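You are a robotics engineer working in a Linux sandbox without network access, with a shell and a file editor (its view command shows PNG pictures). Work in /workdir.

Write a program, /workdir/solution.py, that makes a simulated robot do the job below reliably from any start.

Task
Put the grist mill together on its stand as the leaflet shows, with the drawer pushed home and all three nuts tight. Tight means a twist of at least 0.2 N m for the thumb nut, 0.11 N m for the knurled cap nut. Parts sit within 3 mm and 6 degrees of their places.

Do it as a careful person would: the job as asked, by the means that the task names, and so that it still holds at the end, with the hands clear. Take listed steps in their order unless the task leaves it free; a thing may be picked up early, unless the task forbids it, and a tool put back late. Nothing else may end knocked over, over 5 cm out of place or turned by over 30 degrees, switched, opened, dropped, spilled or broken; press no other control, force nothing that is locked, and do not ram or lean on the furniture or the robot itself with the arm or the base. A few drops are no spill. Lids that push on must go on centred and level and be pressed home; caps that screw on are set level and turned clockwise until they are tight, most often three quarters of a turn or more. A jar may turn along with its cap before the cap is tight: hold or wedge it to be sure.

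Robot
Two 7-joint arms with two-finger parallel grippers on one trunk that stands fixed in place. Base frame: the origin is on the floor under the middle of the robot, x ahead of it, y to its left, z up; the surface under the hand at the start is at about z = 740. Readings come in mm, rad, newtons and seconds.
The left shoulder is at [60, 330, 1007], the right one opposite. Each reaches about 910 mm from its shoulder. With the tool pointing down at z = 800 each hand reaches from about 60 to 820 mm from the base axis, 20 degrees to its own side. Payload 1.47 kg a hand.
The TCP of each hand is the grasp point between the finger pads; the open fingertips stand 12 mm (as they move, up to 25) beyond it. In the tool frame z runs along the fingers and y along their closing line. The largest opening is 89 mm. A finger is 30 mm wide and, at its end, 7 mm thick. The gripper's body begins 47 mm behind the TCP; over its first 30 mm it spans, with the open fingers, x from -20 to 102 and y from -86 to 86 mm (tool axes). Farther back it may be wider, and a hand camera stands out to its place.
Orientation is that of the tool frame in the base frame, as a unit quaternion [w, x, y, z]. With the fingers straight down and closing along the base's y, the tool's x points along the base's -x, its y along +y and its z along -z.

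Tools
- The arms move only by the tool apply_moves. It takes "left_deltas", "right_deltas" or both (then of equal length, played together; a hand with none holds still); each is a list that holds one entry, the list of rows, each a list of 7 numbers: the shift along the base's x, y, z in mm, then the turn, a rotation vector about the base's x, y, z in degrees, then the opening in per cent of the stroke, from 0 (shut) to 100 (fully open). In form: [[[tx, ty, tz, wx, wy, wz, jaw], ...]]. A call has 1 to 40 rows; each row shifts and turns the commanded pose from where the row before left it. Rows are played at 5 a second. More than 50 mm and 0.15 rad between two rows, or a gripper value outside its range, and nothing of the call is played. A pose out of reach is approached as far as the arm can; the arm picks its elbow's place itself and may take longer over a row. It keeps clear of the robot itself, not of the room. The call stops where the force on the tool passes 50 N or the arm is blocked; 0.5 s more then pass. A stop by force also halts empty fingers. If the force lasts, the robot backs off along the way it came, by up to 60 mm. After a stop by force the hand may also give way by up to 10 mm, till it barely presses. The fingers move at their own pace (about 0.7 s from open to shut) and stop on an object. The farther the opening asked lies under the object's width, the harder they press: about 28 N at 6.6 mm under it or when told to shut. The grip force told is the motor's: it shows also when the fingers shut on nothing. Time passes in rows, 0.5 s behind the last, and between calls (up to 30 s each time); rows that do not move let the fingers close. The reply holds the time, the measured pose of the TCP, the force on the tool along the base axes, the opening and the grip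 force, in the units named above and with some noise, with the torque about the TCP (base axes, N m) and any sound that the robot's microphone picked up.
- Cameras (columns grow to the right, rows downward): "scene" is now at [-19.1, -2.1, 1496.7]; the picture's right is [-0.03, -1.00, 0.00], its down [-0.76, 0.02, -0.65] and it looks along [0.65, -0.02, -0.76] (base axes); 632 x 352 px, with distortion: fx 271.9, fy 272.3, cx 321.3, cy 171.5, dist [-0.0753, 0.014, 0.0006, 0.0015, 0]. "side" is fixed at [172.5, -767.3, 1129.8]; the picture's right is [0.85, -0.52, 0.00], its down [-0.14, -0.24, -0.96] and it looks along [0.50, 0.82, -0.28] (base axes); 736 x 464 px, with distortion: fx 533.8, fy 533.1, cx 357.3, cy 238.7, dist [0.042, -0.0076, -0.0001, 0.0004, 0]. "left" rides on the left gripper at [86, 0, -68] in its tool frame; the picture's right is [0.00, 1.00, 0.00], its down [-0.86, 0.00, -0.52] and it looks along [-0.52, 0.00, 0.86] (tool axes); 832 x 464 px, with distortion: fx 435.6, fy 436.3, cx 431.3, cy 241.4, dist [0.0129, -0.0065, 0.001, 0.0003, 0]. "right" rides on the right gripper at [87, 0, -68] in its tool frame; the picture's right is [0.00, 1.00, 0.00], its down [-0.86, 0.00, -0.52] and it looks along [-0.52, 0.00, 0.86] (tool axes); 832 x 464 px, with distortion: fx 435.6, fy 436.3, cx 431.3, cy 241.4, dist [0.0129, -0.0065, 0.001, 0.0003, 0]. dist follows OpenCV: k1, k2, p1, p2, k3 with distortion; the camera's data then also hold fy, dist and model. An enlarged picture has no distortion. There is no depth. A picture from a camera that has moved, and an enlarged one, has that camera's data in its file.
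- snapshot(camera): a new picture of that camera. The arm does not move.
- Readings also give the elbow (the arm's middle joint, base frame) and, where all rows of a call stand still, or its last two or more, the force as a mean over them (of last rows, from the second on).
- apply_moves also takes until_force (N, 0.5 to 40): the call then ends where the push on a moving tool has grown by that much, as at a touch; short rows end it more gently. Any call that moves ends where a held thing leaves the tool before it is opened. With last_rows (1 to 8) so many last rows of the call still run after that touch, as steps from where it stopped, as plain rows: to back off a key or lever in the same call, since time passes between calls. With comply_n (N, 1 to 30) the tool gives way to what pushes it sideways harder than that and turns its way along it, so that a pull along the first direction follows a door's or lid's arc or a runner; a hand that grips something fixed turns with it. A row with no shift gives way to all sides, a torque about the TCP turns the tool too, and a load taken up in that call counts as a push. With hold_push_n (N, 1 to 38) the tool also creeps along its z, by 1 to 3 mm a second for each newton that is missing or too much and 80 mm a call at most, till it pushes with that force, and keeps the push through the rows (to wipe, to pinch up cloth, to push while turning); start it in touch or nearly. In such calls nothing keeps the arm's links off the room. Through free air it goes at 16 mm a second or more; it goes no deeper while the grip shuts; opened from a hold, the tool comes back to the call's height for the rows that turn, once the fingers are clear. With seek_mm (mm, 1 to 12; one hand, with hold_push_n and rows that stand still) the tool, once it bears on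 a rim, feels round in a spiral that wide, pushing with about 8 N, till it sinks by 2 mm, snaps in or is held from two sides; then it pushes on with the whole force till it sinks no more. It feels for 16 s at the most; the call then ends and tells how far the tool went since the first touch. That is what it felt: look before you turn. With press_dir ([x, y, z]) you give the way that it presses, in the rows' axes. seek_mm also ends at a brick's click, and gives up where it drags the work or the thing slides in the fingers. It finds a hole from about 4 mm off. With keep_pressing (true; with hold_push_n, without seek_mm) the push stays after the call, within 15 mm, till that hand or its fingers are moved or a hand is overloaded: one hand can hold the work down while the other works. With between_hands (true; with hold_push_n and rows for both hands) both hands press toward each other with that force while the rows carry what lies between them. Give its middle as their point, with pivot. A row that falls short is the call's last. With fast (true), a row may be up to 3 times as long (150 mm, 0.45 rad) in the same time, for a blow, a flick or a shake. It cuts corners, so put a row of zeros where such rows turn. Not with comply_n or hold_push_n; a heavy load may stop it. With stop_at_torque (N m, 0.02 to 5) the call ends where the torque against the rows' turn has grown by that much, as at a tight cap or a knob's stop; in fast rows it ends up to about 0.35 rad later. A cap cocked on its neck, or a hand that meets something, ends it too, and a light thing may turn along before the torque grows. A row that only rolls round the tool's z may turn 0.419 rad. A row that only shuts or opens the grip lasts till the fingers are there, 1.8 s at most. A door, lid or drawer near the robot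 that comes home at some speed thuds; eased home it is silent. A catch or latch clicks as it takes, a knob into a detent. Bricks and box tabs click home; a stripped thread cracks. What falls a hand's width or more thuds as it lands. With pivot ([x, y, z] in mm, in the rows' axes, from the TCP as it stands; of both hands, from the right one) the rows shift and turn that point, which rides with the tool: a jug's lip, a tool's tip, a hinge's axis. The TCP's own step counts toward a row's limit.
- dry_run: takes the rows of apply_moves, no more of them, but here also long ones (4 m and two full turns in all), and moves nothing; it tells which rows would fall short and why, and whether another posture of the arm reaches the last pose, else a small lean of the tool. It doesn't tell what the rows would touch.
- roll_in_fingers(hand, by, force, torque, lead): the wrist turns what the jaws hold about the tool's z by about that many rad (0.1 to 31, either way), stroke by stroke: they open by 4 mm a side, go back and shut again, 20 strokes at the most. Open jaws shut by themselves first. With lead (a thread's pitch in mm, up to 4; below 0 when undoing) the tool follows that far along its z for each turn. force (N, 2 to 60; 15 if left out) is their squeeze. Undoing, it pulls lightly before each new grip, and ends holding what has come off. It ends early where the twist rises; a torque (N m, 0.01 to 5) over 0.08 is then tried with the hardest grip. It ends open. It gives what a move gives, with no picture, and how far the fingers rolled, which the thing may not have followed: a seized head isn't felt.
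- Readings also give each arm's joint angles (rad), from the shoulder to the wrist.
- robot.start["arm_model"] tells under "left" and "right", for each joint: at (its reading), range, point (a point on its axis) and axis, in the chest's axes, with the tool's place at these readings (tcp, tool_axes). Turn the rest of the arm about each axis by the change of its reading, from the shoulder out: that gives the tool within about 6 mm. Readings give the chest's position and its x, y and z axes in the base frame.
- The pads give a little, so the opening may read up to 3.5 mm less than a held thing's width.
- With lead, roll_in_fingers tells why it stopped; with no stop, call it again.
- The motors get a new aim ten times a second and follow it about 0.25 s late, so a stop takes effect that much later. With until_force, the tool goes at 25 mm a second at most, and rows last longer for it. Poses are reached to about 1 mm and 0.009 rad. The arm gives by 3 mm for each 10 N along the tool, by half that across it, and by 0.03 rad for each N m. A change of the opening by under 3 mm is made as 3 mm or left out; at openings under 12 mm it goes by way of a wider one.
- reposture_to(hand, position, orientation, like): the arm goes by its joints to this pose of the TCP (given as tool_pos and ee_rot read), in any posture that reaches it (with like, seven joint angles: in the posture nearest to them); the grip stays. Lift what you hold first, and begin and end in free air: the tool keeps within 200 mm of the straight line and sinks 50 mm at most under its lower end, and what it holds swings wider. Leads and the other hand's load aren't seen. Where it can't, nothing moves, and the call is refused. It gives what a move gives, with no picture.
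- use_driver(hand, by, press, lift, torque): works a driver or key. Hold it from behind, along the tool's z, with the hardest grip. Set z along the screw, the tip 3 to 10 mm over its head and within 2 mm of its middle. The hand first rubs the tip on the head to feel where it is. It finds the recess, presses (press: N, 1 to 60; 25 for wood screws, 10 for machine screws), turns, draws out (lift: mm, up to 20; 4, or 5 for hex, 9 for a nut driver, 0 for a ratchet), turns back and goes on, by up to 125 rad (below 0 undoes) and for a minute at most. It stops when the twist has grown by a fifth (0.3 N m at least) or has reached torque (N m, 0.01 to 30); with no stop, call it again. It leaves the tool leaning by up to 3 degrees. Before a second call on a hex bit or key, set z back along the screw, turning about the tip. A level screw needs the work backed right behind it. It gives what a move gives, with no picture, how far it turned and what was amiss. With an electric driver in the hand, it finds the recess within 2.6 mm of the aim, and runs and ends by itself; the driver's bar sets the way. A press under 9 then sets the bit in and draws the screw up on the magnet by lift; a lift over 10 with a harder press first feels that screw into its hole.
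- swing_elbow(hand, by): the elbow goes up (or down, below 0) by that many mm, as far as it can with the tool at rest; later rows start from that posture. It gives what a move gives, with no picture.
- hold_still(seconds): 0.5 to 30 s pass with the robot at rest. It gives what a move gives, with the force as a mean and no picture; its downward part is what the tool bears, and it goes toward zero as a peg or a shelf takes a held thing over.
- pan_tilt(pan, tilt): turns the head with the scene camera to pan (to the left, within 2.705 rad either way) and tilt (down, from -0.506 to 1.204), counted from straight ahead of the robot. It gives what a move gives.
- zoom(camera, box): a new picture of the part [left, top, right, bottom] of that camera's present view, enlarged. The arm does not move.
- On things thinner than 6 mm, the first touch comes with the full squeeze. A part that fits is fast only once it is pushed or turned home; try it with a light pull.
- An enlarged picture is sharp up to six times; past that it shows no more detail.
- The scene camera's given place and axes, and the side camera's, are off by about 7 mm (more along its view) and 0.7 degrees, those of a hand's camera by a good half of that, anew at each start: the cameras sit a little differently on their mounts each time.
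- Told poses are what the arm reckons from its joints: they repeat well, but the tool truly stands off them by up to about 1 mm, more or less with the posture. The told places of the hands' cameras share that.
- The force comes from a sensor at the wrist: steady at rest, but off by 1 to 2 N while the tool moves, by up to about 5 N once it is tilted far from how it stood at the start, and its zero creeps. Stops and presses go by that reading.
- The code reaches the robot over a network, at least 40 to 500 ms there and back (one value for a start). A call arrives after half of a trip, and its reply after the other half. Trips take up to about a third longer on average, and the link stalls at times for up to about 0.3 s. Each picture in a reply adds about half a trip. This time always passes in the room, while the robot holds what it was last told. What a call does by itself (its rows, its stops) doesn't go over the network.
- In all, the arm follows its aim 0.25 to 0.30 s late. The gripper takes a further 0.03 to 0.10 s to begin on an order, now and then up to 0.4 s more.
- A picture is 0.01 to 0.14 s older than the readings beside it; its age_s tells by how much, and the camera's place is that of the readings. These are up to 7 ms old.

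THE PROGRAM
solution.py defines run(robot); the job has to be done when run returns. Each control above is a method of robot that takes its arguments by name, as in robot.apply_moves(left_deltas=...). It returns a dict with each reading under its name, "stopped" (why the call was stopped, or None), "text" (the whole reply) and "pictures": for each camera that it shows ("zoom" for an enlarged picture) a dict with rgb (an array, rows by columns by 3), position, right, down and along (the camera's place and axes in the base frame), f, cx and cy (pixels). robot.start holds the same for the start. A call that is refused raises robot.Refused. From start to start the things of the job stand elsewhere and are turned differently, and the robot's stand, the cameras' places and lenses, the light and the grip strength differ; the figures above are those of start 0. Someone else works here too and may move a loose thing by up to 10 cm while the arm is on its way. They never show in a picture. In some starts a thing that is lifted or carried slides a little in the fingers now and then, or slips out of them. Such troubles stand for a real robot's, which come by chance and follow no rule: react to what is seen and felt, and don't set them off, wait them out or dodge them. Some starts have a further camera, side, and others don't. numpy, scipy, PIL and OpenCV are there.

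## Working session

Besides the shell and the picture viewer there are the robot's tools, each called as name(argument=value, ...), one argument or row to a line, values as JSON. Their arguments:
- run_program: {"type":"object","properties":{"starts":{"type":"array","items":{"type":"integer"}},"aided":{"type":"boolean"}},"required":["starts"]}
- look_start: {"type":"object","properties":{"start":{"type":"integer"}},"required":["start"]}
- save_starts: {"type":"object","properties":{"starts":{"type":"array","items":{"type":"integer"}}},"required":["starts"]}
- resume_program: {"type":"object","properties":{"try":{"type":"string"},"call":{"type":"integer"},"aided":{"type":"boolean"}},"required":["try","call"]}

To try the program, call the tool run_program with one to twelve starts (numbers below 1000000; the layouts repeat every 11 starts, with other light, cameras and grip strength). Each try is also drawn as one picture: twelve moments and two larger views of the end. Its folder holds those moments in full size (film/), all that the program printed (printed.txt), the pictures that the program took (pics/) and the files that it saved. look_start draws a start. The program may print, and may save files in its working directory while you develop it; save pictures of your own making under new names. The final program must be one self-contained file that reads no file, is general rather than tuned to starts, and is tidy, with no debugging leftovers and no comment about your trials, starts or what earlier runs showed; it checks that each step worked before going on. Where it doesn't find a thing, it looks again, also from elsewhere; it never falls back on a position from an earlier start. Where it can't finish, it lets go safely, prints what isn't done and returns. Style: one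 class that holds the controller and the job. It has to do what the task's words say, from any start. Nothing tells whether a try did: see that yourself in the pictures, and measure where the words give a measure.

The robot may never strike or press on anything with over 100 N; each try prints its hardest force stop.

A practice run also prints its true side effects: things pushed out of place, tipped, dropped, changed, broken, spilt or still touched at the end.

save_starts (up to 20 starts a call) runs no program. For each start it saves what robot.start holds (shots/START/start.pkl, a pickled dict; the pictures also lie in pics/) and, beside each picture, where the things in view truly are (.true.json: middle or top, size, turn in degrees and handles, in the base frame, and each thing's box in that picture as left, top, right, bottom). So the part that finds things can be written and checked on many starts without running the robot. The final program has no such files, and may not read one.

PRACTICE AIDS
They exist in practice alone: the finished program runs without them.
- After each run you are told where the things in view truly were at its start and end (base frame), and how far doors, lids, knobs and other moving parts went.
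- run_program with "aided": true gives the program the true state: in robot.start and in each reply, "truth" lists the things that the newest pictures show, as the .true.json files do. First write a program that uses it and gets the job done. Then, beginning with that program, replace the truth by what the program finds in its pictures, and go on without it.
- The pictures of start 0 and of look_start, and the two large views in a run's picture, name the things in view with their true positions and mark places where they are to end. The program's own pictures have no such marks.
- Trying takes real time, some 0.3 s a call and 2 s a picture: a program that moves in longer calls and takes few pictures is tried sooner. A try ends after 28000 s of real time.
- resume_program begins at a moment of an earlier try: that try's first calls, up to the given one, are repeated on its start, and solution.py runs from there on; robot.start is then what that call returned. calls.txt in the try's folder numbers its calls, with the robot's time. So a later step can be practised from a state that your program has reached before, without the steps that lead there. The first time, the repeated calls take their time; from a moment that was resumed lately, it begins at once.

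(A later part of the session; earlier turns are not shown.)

run_program(
  starts=[97,98,99,100,101,102,103,104,105,106],
)

```text
start 97: the program ran to its end; ended at 2819 s after 1231 calls; force stops 0; side effects: none; picture: runs/037_start97/film.png
truly, at the start (base frame, mm): grits drawer middle [466.0, 471.0, 760.0], turned -94.0 degrees; sieve ring middle [474.0, 217.0, 745.0], turned 17.0 degrees; brass bush middle [602.0, -193.0, 748.0], turned 87.0 degrees; brass bush middle [804.0, -8.0, 748.0], turned -138.0 degrees; mill spindle middle [746.0, -225.0, 816.0], turned -90.0 degrees; cone burr middle [483.0, -333.0, 751.0], turned -92.0 degrees; feed worm middle [493.0, 99.0, 752.0], turned 84.0 degrees; burr housing middle [722.0, 320.0, 758.0], turned -77.0 degrees; ring burr middle [405.0, 335.0, 751.0], turned -3.0 degrees; enamel hopper middle [703.0, 483.0, 763.0], turned -103.0 degrees; spacer sleeve middle [746.0, -115.0, 790.0], turned -90.0 degrees; spacer sleeve middle [746.0, -165.0, 790.0], turned -90.0 degrees; bridge bar middle [690.0, -175.0, 760.0], turned -90.0 degrees; mill crank middle [759.0, 82.0, 759.0], turned 131.0 degrees; thumb nut middle [626.0, -49.0, 746.0], turned -69.0 degrees; thumb nut middle [529.0, -79.0, 746.0], turned -68.0 degrees
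truly, at the end (base frame, mm): grits drawer middle [615.0, 70.0, 766.0], turned -90.0 degrees; sieve ring middle [628.0, 69.0, 803.0], turned 60.0 degrees; brass bush middle [628.0, 70.0, 806.0], turned 125.0 degrees; brass bush middle [629.0, 70.0, 898.0], turned 165.0 degrees; mill spindle middle [629.0, 70.0, 867.0], turned 135.0 degrees; cone burr middle [628.0, 70.0, 829.0], turned 75.0 degrees; feed worm middle [629.0, 70.0, 852.0], turned 15.0 degrees; burr housing middle [628.0, 70.0, 816.0], turned -90.0 degrees; ring burr middle [628.0, 71.0, 832.0], turned -90.0 degrees; enamel hopper middle [628.0, 72.0, 857.0], turned 172.0 degrees; spacer sleeve middle [628.0, 137.0, 848.0], turned 180.0 degrees; spacer sleeve middle [628.0, 4.0, 848.0], turned -55.0 degrees; bridge bar middle [628.0, 70.0, 894.0], turned -90.0 degrees; mill crank middle [660.0, 52.0, 934.0], turned -30.0 degrees; thumb nut middle [628.0, 4.0, 904.0], turned -89.0 degrees; thumb nut middle [628.0, 136.0, 904.0], turned -24.0 degrees
fit the drawer: the part slipped out of the fingers
fit the drawer: something is in the way of the fingers
fit the drawer: the part isn't where it was
fit the drawer: the part isn't where it was
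fit the drawer: the part isn't where it was
fit the drawer: the part isn't where it was
fit the drawer: the part isn't where it was
fit the hopper: the part slipped out of the fingers
The left thumb nut holds a twist of 0.40 N m.
The right thumb nut holds a twist of 0.36 N m.
The cap nut holds a twist of 0.23 N m.
The mill is put together.

start 98: the program ran to its end; ended at 1862 s after 791 calls; force stops 0; side effects: none; picture: runs/037_start98/film.png
truly, at the start (base frame, mm): grits drawer middle [483.0, 345.0, 760.0], turned -147.0 degrees; sieve ring middle [673.0, 124.0, 745.0], turned 123.0 degrees; brass bush middle [866.0, -232.0, 748.0], turned 180.0 degrees; brass bush middle [542.0, -206.0, 748.0], turned -164.0 degrees; mill spindle middle [707.0, -374.0, 816.0], turned -83.0 degrees; cone burr middle [541.0, 59.0, 751.0], turned -110.0 degrees; feed worm middle [364.0, -153.0, 752.0], turned -102.0 degrees; burr housing middle [810.0, -103.0, 758.0], turned -164.0 degrees; ring burr middle [416.0, 135.0, 751.0], turned -49.0 degrees; enamel hopper middle [678.0, 245.0, 763.0], turned 96.0 degrees; spacer sleeve middle [692.0, -265.0, 790.0], turned -83.0 degrees; spacer sleeve middle [699.0, -314.0, 790.0], turned -83.0 degrees; bridge bar middle [645.0, -331.0, 760.0], turned -83.0 degrees; mill crank middle [714.0, -198.0, 759.0], turned -6.0 degrees; thumb nut middle [457.0, -121.0, 746.0], turned -92.0 degrees; thumb nut middle [472.0, -348.0, 746.0], turned -69.0 degrees
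truly, at the end (base frame, mm): grits drawer middle [615.0, -79.0, 766.0], turned -90.0 degrees; sieve ring middle [628.0, -79.0, 803.0], turned 139.0 degrees; brass bush middle [629.0, -80.0, 898.0], turned 75.0 degrees; brass bush middle [628.0, -80.0, 806.0], turned -163.0 degrees; mill spindle middle [629.0, -80.0, 867.0], turned 77.0 degrees; cone burr middle [629.0, -80.0, 829.0], turned -165.0 degrees; feed worm middle [629.0, -80.0, 852.0], turned -165.0 degrees; burr housing middle [628.0, -80.0, 816.0], turned 90.0 degrees; ring burr middle [629.0, -79.0, 832.0], turned -90.0 degrees; enamel hopper middle [629.0, -80.0, 857.0], turned -17.0 degrees; spacer sleeve middle [628.0, -15.0, 848.0], turned 89.0 degrees; spacer sleeve middle [628.0, -146.0, 848.0], turned 67.0 degrees; bridge bar middle [628.0, -80.0, 894.0], turned 90.0 degrees; mill crank middle [660.0, -97.0, 934.0], turned -28.0 degrees; thumb nut middle [628.0, -146.0, 904.0], turned -59.0 degrees; thumb nut middle [628.0, -14.0, 904.0], turned -38.0 degrees
The left thumb nut holds a twist of 0.25 N m.
The right thumb nut holds a twist of 0.29 N m.
The cap nut holds a twist of 0.21 N m.
The mill is put together.

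start 99: the program ran to its end; ended at 5922 s after 3048 calls; force stops 0; side effects: none; picture: runs/037_start99/film.png
truly, at the start (base frame, mm): grits drawer middle [565.0, 263.0, 760.0], turned -160.0 degrees; sieve ring middle [719.0, 436.0, 745.0], turned 85.0 degrees; brass bush middle [494.0, -316.0, 748.0], turned -40.0 degrees; brass bush middle [771.0, -146.0, 748.0], turned 152.0 degrees; mill spindle middle [731.0, -345.0, 816.0], turned -84.0 degrees; cone burr middle [553.0, -319.0, 751.0], turned 148.0 degrees; feed worm middle [481.0, -74.0, 752.0], turned 128.0 degrees; burr housing middle [681.0, 130.0, 758.0], turned 6.0 degrees; ring burr middle [455.0, 190.0, 751.0], turned 8.0 degrees; enamel hopper middle [693.0, 264.0, 763.0], turned 86.0 degrees; spacer sleeve middle [720.0, -236.0, 790.0], turned -84.0 degrees; spacer sleeve middle [725.0, -286.0, 790.0], turned -84.0 degrees; bridge bar middle [670.0, -301.0, 760.0], turned -84.0 degrees; mill crank middle [469.0, 82.0, 759.0], turned 79.0 degrees; thumb nut middle [537.0, -88.0, 746.0], turned -12.0 degrees; thumb nut middle [879.0, -284.0, 746.0], turned 175.0 degrees
truly, at the end (base frame, mm): grits drawer middle [615.0, -29.0, 766.0], turned -90.0 degrees; sieve ring middle [627.0, -30.0, 803.0], turned 58.0 degrees; brass bush middle [628.0, -30.0, 806.0], turned -136.0 degrees; brass bush middle [771.0, -146.0, 748.0], turned 152.0 degrees; mill spindle middle [628.0, -30.0, 867.0], turned -94.0 degrees; cone burr middle [628.0, -30.0, 829.0], turned -153.0 degrees; feed worm middle [628.0, -30.0, 852.0], turned 85.0 degrees; burr housing middle [628.0, -30.0, 816.0], turned 90.0 degrees; ring burr middle [628.0, -30.0, 832.0], turned -90.0 degrees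; enamel hopper middle [628.0, -30.0, 857.0], turned 67.0 degrees; spacer sleeve middle [629.0, 36.0, 848.0], turned 144.0 degrees; spacer sleeve middle [627.0, -96.0, 848.0], turned 93.0 degrees; bridge bar middle [630.0, -31.0, 905.0], turned 88.0 degrees; mill crank middle [360.0, 99.0, 759.0], turned 169.0 degrees; thumb nut middle [559.0, -180.0, 746.0], turned 4.0 degrees; thumb nut middle [879.0, -284.0, 746.0], turned 175.0 degrees
fit the bridge bar: the part slipped out of the fingers
fit the bridge bar: the part isn't found
fit the bridge bar: the part isn't found
fit the bridge bar: the part isn't found
fit the bridge bar: there is no way to carry the part
fit the bridge bar: the part isn't found
fit the bridge bar: the part isn't found
fit the bridge bar: the part isn't found
fit the bridge bar: giving up
Not done: fit the bridge bar, fit the left thumb nut, fit the right thumb nut, fit the upper bush, fit the crank, fit the cap nut, turn the crank to its place.

start 100: the program ran to its end; ended at 1735 s after 827 calls; force stops 0; side effects: none; picture: runs/037_start100/film.png
truly, at the start (base frame, mm): grits drawer middle [578.0, 399.0, 760.0], turned 11.0 degrees; sieve ring middle [506.0, -73.0, 745.0], turned -124.0 degrees; brass bush middle [902.0, -203.0, 748.0], turned 162.0 degrees; brass bush middle [801.0, -286.0, 748.0], turned 149.0 degrees; mill spindle middle [676.0, -393.0, 816.0], turned -101.0 degrees; cone burr middle [518.0, -249.0, 751.0], turned 173.0 degrees; feed worm middle [453.0, -265.0, 752.0], turned -10.0 degrees; burr housing middle [658.0, 115.0, 758.0], turned 20.0 degrees; ring burr middle [542.0, 239.0, 751.0], turned 0.0 degrees; enamel hopper middle [718.0, 413.0, 763.0], turned 7.0 degrees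; spacer sleeve middle [697.0, -286.0, 790.0], turned -101.0 degrees; spacer sleeve middle [688.0, -335.0, 790.0], turned -101.0 degrees; bridge bar middle [631.0, -334.0, 760.0], turned -101.0 degrees; mill crank middle [359.0, 235.0, 759.0], turned 49.0 degrees; thumb nut middle [505.0, 73.0, 746.0], turned -86.0 degrees; knurled cap nut middle [702.0, -202.0, 747.0], turned 155.0 degrees
truly, at the end (base frame, mm): grits drawer middle [615.0, -29.0, 766.0], turned -90.0 degrees; sieve ring middle [628.0, -31.0, 803.0], turned 165.0 degrees; brass bush middle [629.0, -30.0, 898.0], turned 75.0 degrees; brass bush middle [628.0, -30.0, 806.0], turned 161.0 degrees; mill spindle middle [629.0, -30.0, 867.0], turned 83.0 degrees; cone burr middle [629.0, -30.0, 829.0], turned 83.0 degrees; feed worm middle [629.0, -30.0, 852.0], turned -100.0 degrees; burr housing middle [628.0, -30.0, 816.0], turned 90.0 degrees; ring burr middle [628.0, -30.0, 832.0], turned -90.0 degrees; enamel hopper middle [627.0, -29.0, 857.0], turned -115.0 degrees; spacer sleeve middle [628.0, 36.0, 848.0], turned 159.0 degrees; spacer sleeve middle [627.0, -96.0, 848.0], turned 61.0 degrees; bridge bar middle [628.0, -30.0, 894.0], turned 90.0 degrees; mill crank middle [660.0, -47.0, 934.0], turned -29.0 degrees; thumb nut middle [628.0, 36.0, 904.0], turned -45.0 degrees; thumb nut middle [628.0, -96.0, 904.0], turned -157.0 degrees
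fit the sieve ring: the part slipped out of the fingers
fit the lower bush: the fingers have missed the part
The left thumb nut holds a twist of 0.31 N m.
The right thumb nut holds a twist of 0.31 N m.
The cap nut holds a twist of 0.26 N m.
The mill is put together.

start 101: the program ran to its end; ended at 2589 s after 1091 calls; force stops 0; side effects: none; picture: runs/037_start101/film.png
truly, at the start (base frame, mm): grits drawer middle [348.0, 314.0, 760.0], turned 117.0 degrees; sieve ring middle [686.0, 128.0, 745.0], turned 48.0 degrees; brass bush middle [688.0, -482.0, 748.0], turned 92.0 degrees; brass bush middle [839.0, -355.0, 748.0], turned -52.0 degrees; mill spindle middle [745.0, -334.0, 816.0], turned -92.0 degrees; cone burr middle [719.0, -119.0, 751.0], turned 91.0 degrees; feed worm middle [884.0, -403.0, 752.0], turned -14.0 degrees; burr housing middle [391.0, 71.0, 758.0], turned -79.0 degrees; ring burr middle [525.0, 176.0, 751.0], turned -40.0 degrees; enamel hopper middle [621.0, 379.0, 763.0], turned -137.0 degrees; spacer sleeve middle [749.0, -224.0, 790.0], turned -92.0 degrees; spacer sleeve middle [747.0, -274.0, 790.0], turned -92.0 degrees; bridge bar middle [691.0, -282.0, 760.0], turned -92.0 degrees; mill crank middle [773.0, -32.0, 759.0], turned -42.0 degrees; thumb nut middle [615.0, -433.0, 746.0], turned 110.0 degrees; thumb nut middle [558.0, -276.0, 746.0], turned 113.0 degrees
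truly, at the end (base frame, mm): grits drawer middle [615.0, -29.0, 766.0], turned -90.0 degrees; sieve ring middle [628.0, -31.0, 803.0], turned 88.0 degrees; brass bush middle [628.0, -30.0, 806.0], turned 38.0 degrees; brass bush middle [629.0, -31.0, 898.0], turned -105.0 degrees; mill spindle middle [629.0, -30.0, 867.0], turned 75.0 degrees; cone burr middle [629.0, -30.0, 829.0], turned 76.0 degrees; feed worm middle [629.0, -30.0, 852.0], turned -163.0 degrees; burr housing middle [628.0, -30.0, 816.0], turned -90.0 degrees; ring burr middle [627.0, -29.0, 832.0], turned -90.0 degrees; enamel hopper middle [627.0, -29.0, 857.0], turned 135.0 degrees; spacer sleeve middle [628.0, -96.0, 848.0], turned 86.0 degrees; spacer sleeve middle [628.0, 36.0, 848.0], turned 155.0 degrees; bridge bar middle [628.0, -30.0, 894.0], turned 90.0 degrees; mill crank middle [660.0, -48.0, 934.0], turned -30.0 degrees; thumb nut middle [628.0, -96.0, 904.0], turned 117.0 degrees; thumb nut middle [628.0, 36.0, 904.0], turned 143.0 degrees
fit the drawer: the fingers have missed the part
fit the spindle: the part isn't where it was
fit the left sleeve: the part slipped out of the fingers
The left thumb nut holds a twist of 0.36 N m.
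The right thumb nut holds a twist of 0.31 N m.
The cap nut holds a twist of 0.22 N m.
The mill is put together.

start 102: the program ran to its end; ended at 1568 s after 778 calls; force stops 0; side effects: none; picture: runs/037_start102/film.png
truly, at the start (base frame, mm): grits drawer middle [626.0, 314.0, 760.0], turned -95.0 degrees; sieve ring middle [560.0, 141.0, 745.0], turned 53.0 degrees; brass bush middle [536.0, -267.0, 748.0], turned -173.0 degrees; mill spindle middle [734.0, -293.0, 816.0], turned -88.0 degrees; cone burr middle [522.0, -4.0, 751.0], turned 131.0 degrees; feed worm middle [577.0, -131.0, 752.0], turned -110.0 degrees; burr housing middle [769.0, 239.0, 758.0], turned -99.0 degrees; ring burr middle [531.0, 496.0, 751.0], turned -35.0 degrees; enamel hopper middle [728.0, 447.0, 763.0], turned -87.0 degrees; spacer sleeve middle [731.0, -183.0, 790.0], turned -88.0 degrees; spacer sleeve middle [733.0, -233.0, 790.0], turned -88.0 degrees; bridge bar middle [677.0, -245.0, 760.0], turned -88.0 degrees; mill crank middle [396.0, 185.0, 759.0], turned 109.0 degrees; thumb nut middle [598.0, -190.0, 746.0], turned -144.0 degrees; thumb nut middle [519.0, -205.0, 746.0], turned -19.0 degrees; knurled cap nut middle [830.0, -348.0, 747.0], turned -111.0 degrees
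truly, at the end (base frame, mm): grits drawer middle [666.0, 20.0, 766.0], turned -90.0 degrees; sieve ring middle [678.0, 19.0, 803.0], turned 99.0 degrees; brass bush middle [678.0, 20.0, 898.0], turned -46.0 degrees; mill spindle middle [678.0, 20.0, 867.0], turned 136.0 degrees; cone burr middle [678.0, 20.0, 829.0], turned -43.0 degrees; feed worm middle [678.0, 20.0, 852.0], turned 19.0 degrees; burr housing middle [678.0, 20.0, 816.0], turned -90.0 degrees; ring burr middle [678.0, 20.0, 832.0], turned -91.0 degrees; enamel hopper middle [678.0, 20.0, 857.0], turned -142.0 degrees; spacer sleeve middle [678.0, 86.0, 848.0], turned -118.0 degrees; spacer sleeve middle [678.0, -46.0, 848.0], turned 150.0 degrees; bridge bar middle [678.0, 19.0, 894.0], turned -90.0 degrees; mill crank middle [709.0, 3.0, 934.0], turned -29.0 degrees; thumb nut middle [678.0, -46.0, 904.0], turned -144.0 degrees; thumb nut middle [678.0, 86.0, 904.0], turned 0.0 degrees; knurled cap nut middle [678.0, 20.0, 933.0], turned -86.0 degrees
fit the sieve ring: the part isn't where it was
The left thumb nut holds a twist of 0.33 N m.
The right thumb nut holds a twist of 0.37 N m.
The cap nut holds a twist of 0.22 N m.
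The mill is put together.

start 103: the program ran to its end; ended at 2189 s after 1079 calls; force stops 0; side effects: none; picture: runs/037_start103/film.png
truly, at the start (base frame, mm): grits drawer middle [430.0, 404.0, 760.0], turned -121.0 degrees; sieve ring middle [338.0, 71.0, 745.0], turned -124.0 degrees; brass bush middle [817.0, -184.0, 748.0], turned -113.0 degrees; brass bush middle [440.0, -200.0, 748.0], turned -94.0 degrees; mill spindle middle [708.0, -325.0, 816.0], turned -67.0 degrees; cone burr middle [762.0, -505.0, 751.0], turned 111.0 degrees; feed worm middle [723.0, -145.0, 752.0], turned 4.0 degrees; burr housing middle [599.0, 130.0, 758.0], turned -171.0 degrees; ring burr middle [502.0, -98.0, 751.0], turned 154.0 degrees; enamel hopper middle [698.0, 253.0, 763.0], turned -169.0 degrees; spacer sleeve middle [664.0, -224.0, 790.0], turned -67.0 degrees; spacer sleeve middle [684.0, -270.0, 790.0], turned -67.0 degrees; bridge bar middle [636.0, -301.0, 760.0], turned -67.0 degrees; mill crank middle [578.0, 294.0, 759.0], turned -119.0 degrees; thumb nut middle [749.0, -70.0, 746.0], turned -100.0 degrees; thumb nut middle [874.0, -455.0, 746.0], turned 116.0 degrees
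truly, at the end (base frame, mm): grits drawer middle [615.0, -79.0, 766.0], turned -90.0 degrees; sieve ring middle [628.0, -80.0, 803.0], turned 166.0 degrees; brass bush middle [628.0, -80.0, 898.0], turned 135.0 degrees; brass bush middle [628.0, -80.0, 806.0], turned -64.0 degrees; mill spindle middle [628.0, -80.0, 867.0], turned 83.0 degrees; cone burr middle [628.0, -80.0, 829.0], turned -37.0 degrees; feed worm middle [628.0, -80.0, 852.0], turned 143.0 degrees; burr housing middle [628.0, -81.0, 816.0], turned -90.0 degrees; ring burr middle [628.0, -81.0, 832.0], turned -90.0 degrees; enamel hopper middle [628.0, -81.0, 857.0], turned 138.0 degrees; spacer sleeve middle [628.0, -15.0, 848.0], turned 41.0 degrees; spacer sleeve middle [627.0, -146.0, 848.0], turned -39.0 degrees; bridge bar middle [627.0, -81.0, 894.0], turned 90.0 degrees; mill crank middle [659.0, -98.0, 934.0], turned -30.0 degrees; thumb nut middle [628.0, -146.0, 904.0], turned 52.0 degrees; thumb nut middle [628.0, -14.0, 904.0], turned 53.0 degrees
fit the drawer: the part slipped out of the fingers
fit the sieve ring: the part slipped out of the fingers
fit the hopper: the part slipped out of the fingers
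fit the hopper: the part isn't seen in its seat
fit the right sleeve: the part slipped out of the fingers
The left thumb nut holds a twist of 0.39 N m.
The right thumb nut holds a twist of 0.33 N m.
The cap nut holds a twist of 0.23 N m.
The mill is put together.

start 104: the program ran to its end; ended at 1899 s after 858 calls; force stops 0; side effects: none; picture: runs/037_start104/film.png
truly, at the start (base frame, mm): grits drawer middle [572.0, 392.0, 760.0], turned -105.0 degrees; sieve ring middle [538.0, 5.0, 745.0], turned 71.0 degrees; brass bush middle [562.0, -194.0, 748.0], turned 157.0 degrees; brass bush middle [371.0, -124.0, 748.0], turned 71.0 degrees; mill spindle middle [787.0, -314.0, 816.0], turned -72.0 degrees; cone burr middle [542.0, -132.0, 751.0], turned 129.0 degrees; feed worm middle [630.0, -169.0, 752.0], turned 111.0 degrees; burr housing middle [697.0, 242.0, 758.0], turned 163.0 degrees; ring burr middle [550.0, 126.0, 751.0], turned 26.0 degrees; enamel hopper middle [748.0, 446.0, 763.0], turned -146.0 degrees; spacer sleeve middle [754.0, -210.0, 790.0], turned -72.0 degrees; spacer sleeve middle [769.0, -257.0, 790.0], turned -72.0 degrees; bridge bar middle [719.0, -284.0, 760.0], turned -72.0 degrees; mill crank middle [845.0, 25.0, 759.0], turned 15.0 degrees; thumb nut middle [679.0, -125.0, 746.0], turned -86.0 degrees; thumb nut middle [502.0, -249.0, 746.0], turned -48.0 degrees
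truly, at the end (base frame, mm): grits drawer middle [665.0, 21.0, 766.0], turned -90.0 degrees; sieve ring middle [678.0, 20.0, 803.0], turned 133.0 degrees; brass bush middle [678.0, 20.0, 898.0], turned -165.0 degrees; brass bush middle [678.0, 20.0, 806.0], turned 106.0 degrees; mill spindle middle [679.0, 20.0, 867.0], turned 135.0 degrees; cone burr middle [679.0, 20.0, 829.0], turned -105.0 degrees; feed worm middle [679.0, 20.0, 852.0], turned -164.0 degrees; burr housing middle [677.0, 20.0, 816.0], turned -90.0 degrees; ring burr middle [678.0, 20.0, 832.0], turned 90.0 degrees; enamel hopper middle [678.0, 21.0, 857.0], turned 146.0 degrees; spacer sleeve middle [678.0, 86.0, 848.0], turned 51.0 degrees; spacer sleeve middle [678.0, -47.0, 848.0], turned -31.0 degrees; bridge bar middle [677.0, 20.0, 894.0], turned -90.0 degrees; mill crank middle [709.0, 2.0, 934.0], turned -30.0 degrees; thumb nut middle [678.0, -46.0, 904.0], turned 150.0 degrees; thumb nut middle [678.0, 86.0, 904.0], turned -97.0 degrees
fit the drawer: the part slipped out of the fingers
The left thumb nut holds a twist of 0.34 N m.
The right thumb nut holds a twist of 0.39 N m.
fit the crank: the part slipped out of the fingers
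The cap nut holds a twist of 0.23 N m.
The mill is put together.

start 105: the program ran to its end; ended at 1883 s after 794 calls; force stops 0; side effects: none; picture: runs/037_start105/film.png
truly, at the start (base frame, mm): grits drawer middle [479.0, 342.0, 760.0], turned 3.0 degrees; sieve ring middle [777.0, -10.0, 745.0], turned -156.0 degrees; brass bush middle [393.0, -80.0, 748.0], turned -105.0 degrees; brass bush middle [515.0, -399.0, 748.0], turned -29.0 degrees; mill spindle middle [762.0, -326.0, 816.0], turned -103.0 degrees; cone burr middle [540.0, -169.0, 751.0], turned 125.0 degrees; feed worm middle [635.0, -385.0, 752.0], turned 90.0 degrees; burr housing middle [734.0, 176.0, 758.0], turned -88.0 degrees; ring burr middle [567.0, 229.0, 751.0], turned 75.0 degrees; enamel hopper middle [706.0, 423.0, 763.0], turned -29.0 degrees; spacer sleeve middle [786.0, -219.0, 790.0], turned -103.0 degrees; spacer sleeve middle [775.0, -268.0, 790.0], turned -103.0 degrees; bridge bar middle [718.0, -265.0, 760.0], turned -103.0 degrees; mill crank middle [556.0, 122.0, 759.0], turned 114.0 degrees; thumb nut middle [465.0, -252.0, 746.0], turned -10.0 degrees; thumb nut middle [465.0, 26.0, 746.0], turned 33.0 degrees
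truly, at the end (base frame, mm): grits drawer middle [615.0, -30.0, 766.0], turned -90.0 degrees; sieve ring middle [628.0, -31.0, 803.0], turned 114.0 degrees; brass bush middle [628.0, -30.0, 806.0], turned -120.0 degrees; brass bush middle [628.0, -31.0, 898.0], turned 12.0 degrees; mill spindle middle [627.0, -30.0, 867.0], turned 82.0 degrees; cone burr middle [627.0, -30.0, 829.0], turned -158.0 degrees; feed worm middle [627.0, -30.0, 852.0], turned -38.0 degrees; burr housing middle [628.0, -30.0, 816.0], turned -90.0 degrees; ring burr middle [629.0, -30.0, 832.0], turned 91.0 degrees; enamel hopper middle [629.0, -30.0, 857.0], turned -157.0 degrees; spacer sleeve middle [628.0, -96.0, 848.0], turned 176.0 degrees; spacer sleeve middle [628.0, 36.0, 848.0], turned 150.0 degrees; bridge bar middle [628.0, -30.0, 894.0], turned 90.0 degrees; mill crank middle [658.0, -48.0, 934.0], turned -30.0 degrees; thumb nut middle [628.0, 36.0, 904.0], turned -4.0 degrees; thumb nut middle [628.0, -96.0, 904.0], turned 91.0 degrees
fit the drawer: the part slipped out of the fingers
fit the ring burr: the part slipped out of the fingers
The left thumb nut holds a twist of 0.33 N m.
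The right thumb nut holds a twist of 0.39 N m.
The cap nut holds a twist of 0.31 N m.
The mill is put together.

start 106: the program ran to its end; ended at 2168 s after 961 calls; force stops 0; side effects: none; picture: runs/037_start106/film.png
truly, at the start (base frame, mm): grits drawer middle [483.0, 362.0, 760.0], turned -161.0 degrees; sieve ring middle [511.0, 75.0, 745.0], turned 37.0 degrees; brass bush middle [669.0, 102.0, 748.0], turned -83.0 degrees; brass bush middle [449.0, 6.0, 748.0], turned -18.0 degrees; mill spindle middle [705.0, -284.0, 816.0], turned -84.0 degrees; cone burr middle [727.0, 80.0, 751.0], turned -157.0 degrees; feed worm middle [887.0, -106.0, 752.0], turned -104.0 degrees; burr housing middle [688.0, 238.0, 758.0], turned 169.0 degrees; ring burr middle [510.0, 176.0, 751.0], turned -137.0 degrees; enamel hopper middle [705.0, 411.0, 763.0], turned -2.0 degrees; spacer sleeve middle [695.0, -174.0, 790.0], turned -84.0 degrees; spacer sleeve middle [700.0, -224.0, 790.0], turned -84.0 degrees; bridge bar middle [645.0, -239.0, 760.0], turned -84.0 degrees; mill crank middle [460.0, -70.0, 759.0], turned 147.0 degrees; thumb nut middle [749.0, 1.0, 746.0], turned 0.0 degrees; thumb nut middle [808.0, -68.0, 746.0], turned 93.0 degrees
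truly, at the end (base frame, mm): grits drawer middle [615.0, -29.0, 766.0], turned -90.0 degrees; sieve ring middle [628.0, -30.0, 803.0], turned 83.0 degrees; brass bush middle [628.0, -30.0, 898.0], turned -165.0 degrees; mill spindle middle [628.0, -30.0, 867.0], turned 82.0 degrees; cone burr middle [628.0, -30.0, 829.0], turned -156.0 degrees; feed worm middle [628.0, -30.0, 852.0], turned 143.0 degrees; burr housing middle [628.0, -30.0, 816.0], turned -90.0 degrees; ring burr middle [628.0, -30.0, 832.0], turned -91.0 degrees; enamel hopper middle [629.0, -30.0, 857.0], turned -121.0 degrees; spacer sleeve middle [628.0, 36.0, 848.0], turned -116.0 degrees; spacer sleeve middle [627.0, -96.0, 848.0], turned -74.0 degrees; bridge bar middle [628.0, -30.0, 894.0], turned 90.0 degrees; mill crank middle [659.0, -49.0, 934.0], turned -31.0 degrees; thumb nut middle [628.0, -96.0, 904.0], turned -48.0 degrees; thumb nut middle [628.0, 36.0, 904.0], turned 67.0 degrees; knurled cap nut middle [629.0, -30.0, 933.0], turned -161.0 degrees
fit the drawer: the fingers have missed the part
fit the right sleeve: the part slipped out of the fingers
The left thumb nut holds a twist of 0.31 N m.
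The right thumb nut holds a twist of 0.35 N m.
fit the upper bush: the part slipped out of the fingers
The cap nut holds a twist of 0.30 N m.
The mill is put together.
```

```bash
cd /workdir && ls runs/037_start99 runs/037_start99/film; ls runs/037_start99/pics | wc -l; cat runs/037_start99/printed.txt; cat dev/ctx.sh; cat dev/wrap.py; cat dev/state.sh
```

```text
runs/037_start99:
calls.txt
film
film.png
pics
printed.txt
solution.py

runs/037_start99/film:
00_0s.png
01_99s.png
02_233s.png
03_552s.png
04_952s.png
05_1452s.png
06_1993s.png
07_2747s.png
08_3387s.png
09_4167s.png
10_4871s.png
11_5922s.png
1598
fit the bridge bar: the part slipped out of the fingers
fit the bridge bar: the part isn't found
fit the bridge bar: the part isn't found
fit the bridge bar: the part isn't found
fit the bridge bar: there is no way to carry the part
fit the bridge bar: the part isn't found
fit the bridge bar: the part isn't found
fit the bridge bar: the part isn't found
fit the bridge bar: giving up
Not done: fit the bridge bar, fit the left thumb nut, fit the right thumb nut, fit the upper bush, fit the crank, fit the cap nut, turn the crank to its place.
#!/bin/bash
# ctx.sh run call before after
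awk -v c="$2" -v b="${3:-12}" -v a="${4:-3}" '{ if (match($0,/^#[0-9]+/)) n=substr($0,2,RLENGTH-1)+0; if (n>=c-b && n<=c+a) print }' /workdir/runs/$1/log.txt | grep -v '^#[0-9]* look' | cut -c1-${W:-230}


import pickle, time, os, traceback, sys, types
sys.modules['devmod'] = types.ModuleType('devmod'); sys.modules['devmod'].Record = Record; Record.__module__ = 'devmod'
np.set_printoptions(precision=2, suppress=True, linewidth=200)
def fmt(T): return '%s r%s' % (T[:3, 3].round(1), rotation_between(np.eye(4), T).round(1))
KINDS = dict(drawer=DRAWER, sieve=SIEVE, bush=BUSH, spindle=SPINDLE, cone=CONE, worm=WORM, housing=HOUSING, ring=RING, hopper=HOPPER, sleeve=SLEEVE, bar=BAR, cap=CAP, nut=NUT, crank=CRANK, rack=RACK)
def name_of(kind): return next(n for n, k in KINDS.items() if k is kind)
LOG = open('log.txt', 'a', buffering=1)
def log(*a): LOG.write(' '.join(map(str, a)) + '\n')
real_print = print
def print(*a): log('PRINT', *a); real_print('#%d' % Dev.me.n, *a)
real_refine = refine
def refine(view, model, pose, spread, *a, **k):
    r = real_refine(view, model, pose, spread, *a, **k)
    if Dev.me.loud:
        log('    fit %s %.2f d %s' % ('stand' if model is STAND else name_of(model), r.score, fmt(shift(*(r.pose - pose)[:3, 3]) @ spin(rotation_between(pose, r.pose)))))
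        Dev.me.fits.append(('stand' if model is STAND else name_of(model), r.pose, r.score))
    return r


real_pin = pin_down
def pin_down(views, kind, point):
    R = real_pin(views, kind, point); r = max(R, key=lambda f: f.evidence); log('    pin %s score %.2f ev %.1f %s' % (name_of(kind), r.score, r.evidence, fmt(r.pose))); return R


class Packer(pickle.Pickler):
    def persistent_id(self, obj):
        if isinstance(obj, Record):
            for n, k in KINDS.items():
                if k is obj: return ('k', n)
            for i, s in enumerate(LEAFLET):
                if s is obj: return ('s', i)
class Unpacker(pickle.Unpickler):
    def persistent_load(self, pid): return KINDS[pid[1]] if pid[0] == 'k' else LEAFLET[pid[1]]


class Dev(Mill):
    n = 0
    tag = 'start'
    truth = []
    loud = False
    meta = None
    skip = 0

    def __init__(self, robot):
        Dev.me = self; self.fits = []
        Mill.__init__(self, robot)

    def call(self, control, **a):
        try:
            r = Mill.call(self, control, **a)
        except self.robot.Refused as e:
            log('REFUSED', control, e); raise
        self.n += 1
        h = a.get('hand') or a.get('camera') or ('left' if 'left_deltas' in a else 'right')
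        if control in ('snapshot', 'zoom'):
            self.last_picture = list(r['pictures'].values())[0]
            if 'truth' in r: self.truth = r['truth']
        elif control not in ('hold_still', 'dry_run', 'pan_tilt'):
            rows = a.get(h + '_deltas', [[]])[0]
            opts = ','.join('%s=%s' % (k[:7], v) for k, v in a.items() if 'deltas' not in k and k not in ('hand', 'position', 'orientation', 'like'))
            log('#%d t%.0f %s %s%s %s -> %s w%.1f F%s j7 %.2f %s' % (self.n, r['time_s'], control[:5], h[0], np.sum(rows, 0)[:6].round(1) if rows else '', opts, self.tool(h)[:3, 3].round(1), r[h + '_gripper_width'], r[h + '_ft_force'], r[h + '_joint angles'][6], (str(np.array(r[h + '_joint angles'])[:6]) if control == 'reposture_to' else '') + (r['stopped'] or '').replace('the force on the tool changed by as much as was asked; the commanded pose now lies on the row\'s line, as far along as the tool got', 'TOUCH')))
        if control not in ('snapshot', 'zoom', 'dry_run'):
            extra = [l for l in r['text'].split('\n') if not l.startswith(('left_', 'right_', 'time_s', 'chest', 'head', 'stopped', 'stops so far', 'truth')) and 'joints allow' not in l and l.strip()]
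            if extra: log('     TEXT', extra)
        return r

    def flush(self):
        if self.meta:
            slim = lambda p: p and Record(**{k: v for k, v in vars(p).items() if k != 'matches'})
            self.meta.update(loose=[slim(p) for p in self.meta['loose']], rack=slim(self.meta['rack']), fitted={n: slim(p) for n, p in self.meta['fitted'].items()})
            with open('%04d.pkl' % self.meta['n'], 'wb') as f: Packer(f).dump(self.meta)
        self.meta = None

    def look(self, hand, *a, **k):
        self.flush()
        view = Mill.look(self, hand, *a, **k)
        self.fits = []
        self.meta = dict({k: v for k, v in self.last_picture.items() if k != 'rgb'}, n=self.n, tag=self.tag, hand=hand, tool=view.tool, camera=view.camera, w=self.opening(hand), mount=self.mounts[hand], stand=self.stand, truth=self.truth,
                         held=self.held[hand] and Record(**vars(self.held[hand])), fits=self.fits, loose=[Record(**vars(p)) for p in self.loose], fitted={n: Record(**vars(p)) for n, p in self.fitted.items()}, rack=self.rack)
        log('#%d look %s' % (self.n, hand))
        load = self.held[hand]
        for t in self.truth if load else ():
            c = extent(load.kind, view.tool @ load.in_hand)[0]
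            if name_of(load.kind) in t['name'] and np.linalg.norm(c - t['centre']) < 40: log('    TRUTH held', t['name'], np.array(t['centre']) - c, 'yaw', t['yaw'], 'tilt', t['tilt'])
        return view

    def quiet(name):
        def method(self, *a, **k):
            was, self.loud = self.loud, False; t = time.process_time()
            try: return getattr(Mill, name)(self, *a, **k)
            finally:
                self.loud = was
                log('== %s %s %.0fs cpu; stand %s; missing %s;' % (name, a, time.process_time() - t, fmt(self.stand), [name_of(k) for k in self.missing()][:5]), ', '.join('%s %s %.2f' % (name_of(p.kind), fmt(p.pose), getattr(p, 'score', 0)) for p in (self.loose if name == 'survey' else self.loose[-1:])))
        return method
    survey, calibrate, find_stand, examine = quiet('survey'), quiet('calibrate'), quiet('find_stand'), quiet('examine')

    def fetch(self, planner):
        plan = Mill.fetch(self, planner)
        log('== fetched %s %s lean %d cost %.1f width %.1f' % (name_of(plan.part.kind), plan.hand, plan.lean, plan.cost, plan.grip.width))
        return plan

    def tighten(self, hand, aim):
        self.tw = []; r = Mill.tighten(self, hand, aim)
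        log('== twist %s %.2f grip %.1f %s' % (self.tag, r, self.readings[hand + '_grip_force'], np.array(self.tw[1:]) - self.tw[0])); return r

    def twist(self, hand):
        r = Mill.twist(self, hand); self.tw.append(r); return r

    def actions(self):
        self.names = [name for name, _ in Mill.actions(self)]
        return Mill.actions(self)[self.skip:]

    def persist(self, name, action):
        self.tag, self.loud, self.skip = name, True, self.names.index(name)
        log('==== %s (call %d)' % (name, self.n))
        self.checkpoint()
        return Mill.persist(self, name, action)

    def checkpoint(self):
        for p in self.parts() + [self.rack] * bool(self.rack): vars(p).pop('matches', None)
        state = {k: v for k, v in vars(self).items() if k not in ('robot', 'last_picture', 'readings', 'truth', 'meta', 'fits')}
        with open('state_%04d.pk' % self.n, 'wb') as f: Packer(f).dump(state)


def restore(robot, cls=Dev):
    import base64, io
    m = cls.__new__(cls); m.__dict__.update(Unpacker(io.BytesIO(base64.b64decode(STATE))).load()); m.robot = robot; m.readings = robot.start
    Dev.me = m; m.fits = []
    return m


def run(robot):
    m = restore(robot) if 'STATE' in globals() else Dev(robot)
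    try: m.assemble()
    except Exception: log(traceback.format_exc()); raise
    finally: m.flush()
    real_print('calls', m.n, 'cpu %.0f' % time.process_time())
#!/bin/bash
python3 -c "
import base64,sys
print('\n\nSTATE =', repr(base64.b64encode(open('$1','rb').read())))" > /workdir/dev/state.py
```

View /workdir/runs/037_start99/film.png

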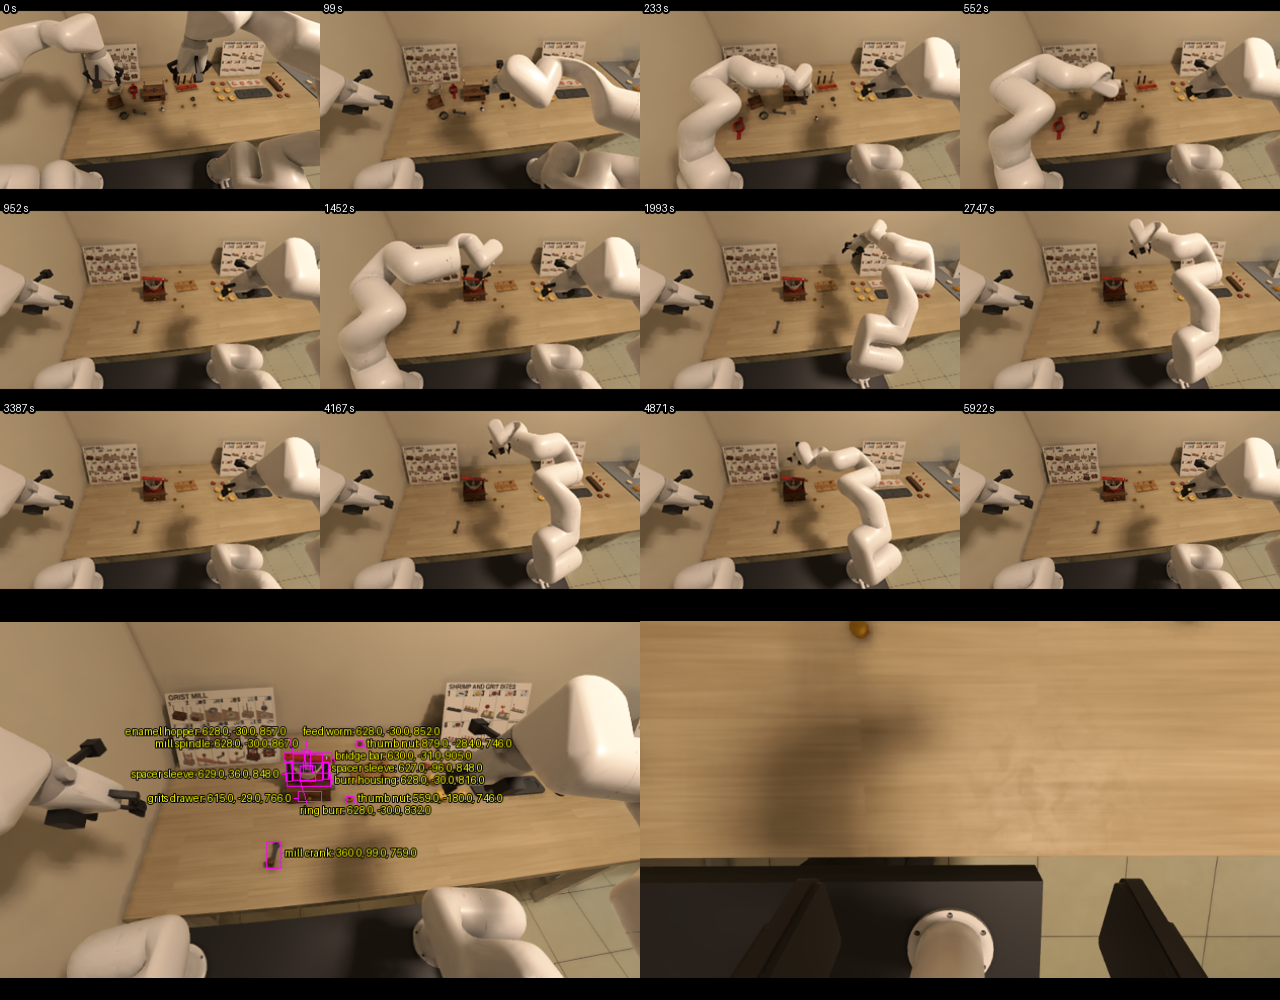

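```bash
cd /workdir && head -3 runs/037_start99/calls.txt | cut -c1-250; awk -F'[ :]+' '1' runs/037_start99/calls.txt | sed -n 470,560p | cut -c1-200; ls runs/037_start99/pics | sed -n 1,6p
```

```text
1 4.2 s reposture_to
2 5.3 s hold_still
3 5.4 s snapshot
470 749.9 s apply_moves
471 752.5 s apply_moves
472 753.6 s apply_moves
473 754.6 s hold_still
474 754.7 s snapshot
475 757.9 s apply_moves
476 762.6 s reposture_to
477 763.7 s reposture_to
478 764.8 s hold_still
479 764.9 s snapshot
480 765.8 s apply_moves
481 770.5 s apply_moves
482 771.3 s apply_moves
483 772.3 s apply_moves
484 773.1 s apply_moves
485 773.9 s apply_moves
486 774.8 s apply_moves
487 775.9 s apply_moves
488 779.7 s apply_moves
489 780.8 s hold_still
490 780.9 s zoom
491 782.0 s apply_moves
492 786.9 s reposture_to
493 788.0 s hold_still
494 788.0 s zoom
495 789.2 s apply_moves
496 791.8 s apply_moves
497 792.8 s apply_moves
498 793.9 s hold_still
499 794.0 s snapshot
500 797.1 s apply_moves
501 802.3 s reposture_to
502 804.4 s reposture_to
503 805.5 s hold_still
504 805.6 s snapshot
505 806.6 s apply_moves
506 807.2 s apply_moves
507 808.8 s hold_still
508 809.8 s apply_moves
509 811.6 s apply_moves
510 812.5 s apply_moves
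511 813.7 s apply_moves
512 816.0 s reposture_to
513 818.2 s reposture_to
514 820.3 s reposture_to
515 821.4 s hold_still
516 821.5 s snapshot
517 823.7 s reposture_to
518 824.8 s hold_still
519 824.9 s snapshot
520 827.6 s reposture_to
521 828.7 s hold_still
522 828.8 s snapshot
523 831.1 s reposture_to
524 832.1 s hold_still
525 832.2 s snapshot
526 834.5 s reposture_to
527 835.5 s hold_still
528 835.6 s snapshot
529 837.1 s apply_moves
530 840.5 s reposture_to
531 842.8 s reposture_to
532 843.8 s hold_still
533 843.9 s snapshot
534 845.6 s reposture_to
535 846.7 s hold_still
536 846.8 s snapshot
537 848.7 s reposture_to
538 849.8 s hold_still
539 849.9 s snapshot
540 851.5 s reposture_to
541 852.5 s hold_still
542 852.6 s snapshot
543 854.0 s reposture_to
544 855.1 s hold_still
545 855.2 s snapshot
546 860.4 s reposture_to
547 861.5 s hold_still
548 861.5 s zoom
549 864.8 s reposture_to
550 865.9 s hold_still
551 866.0 s zoom
552 868.0 s reposture_to
553 869.1 s hold_still
554 869.2 s zoom
555 881.2 s reposture_to
556 882.3 s hold_still
557 882.3 s zoom
558 884.8 s reposture_to
559 885.9 s hold_still
560 886.0 s zoom
000_left.json
000_left.png
000_right.json
000_right.png
000_scene.json
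000_scene.png
```

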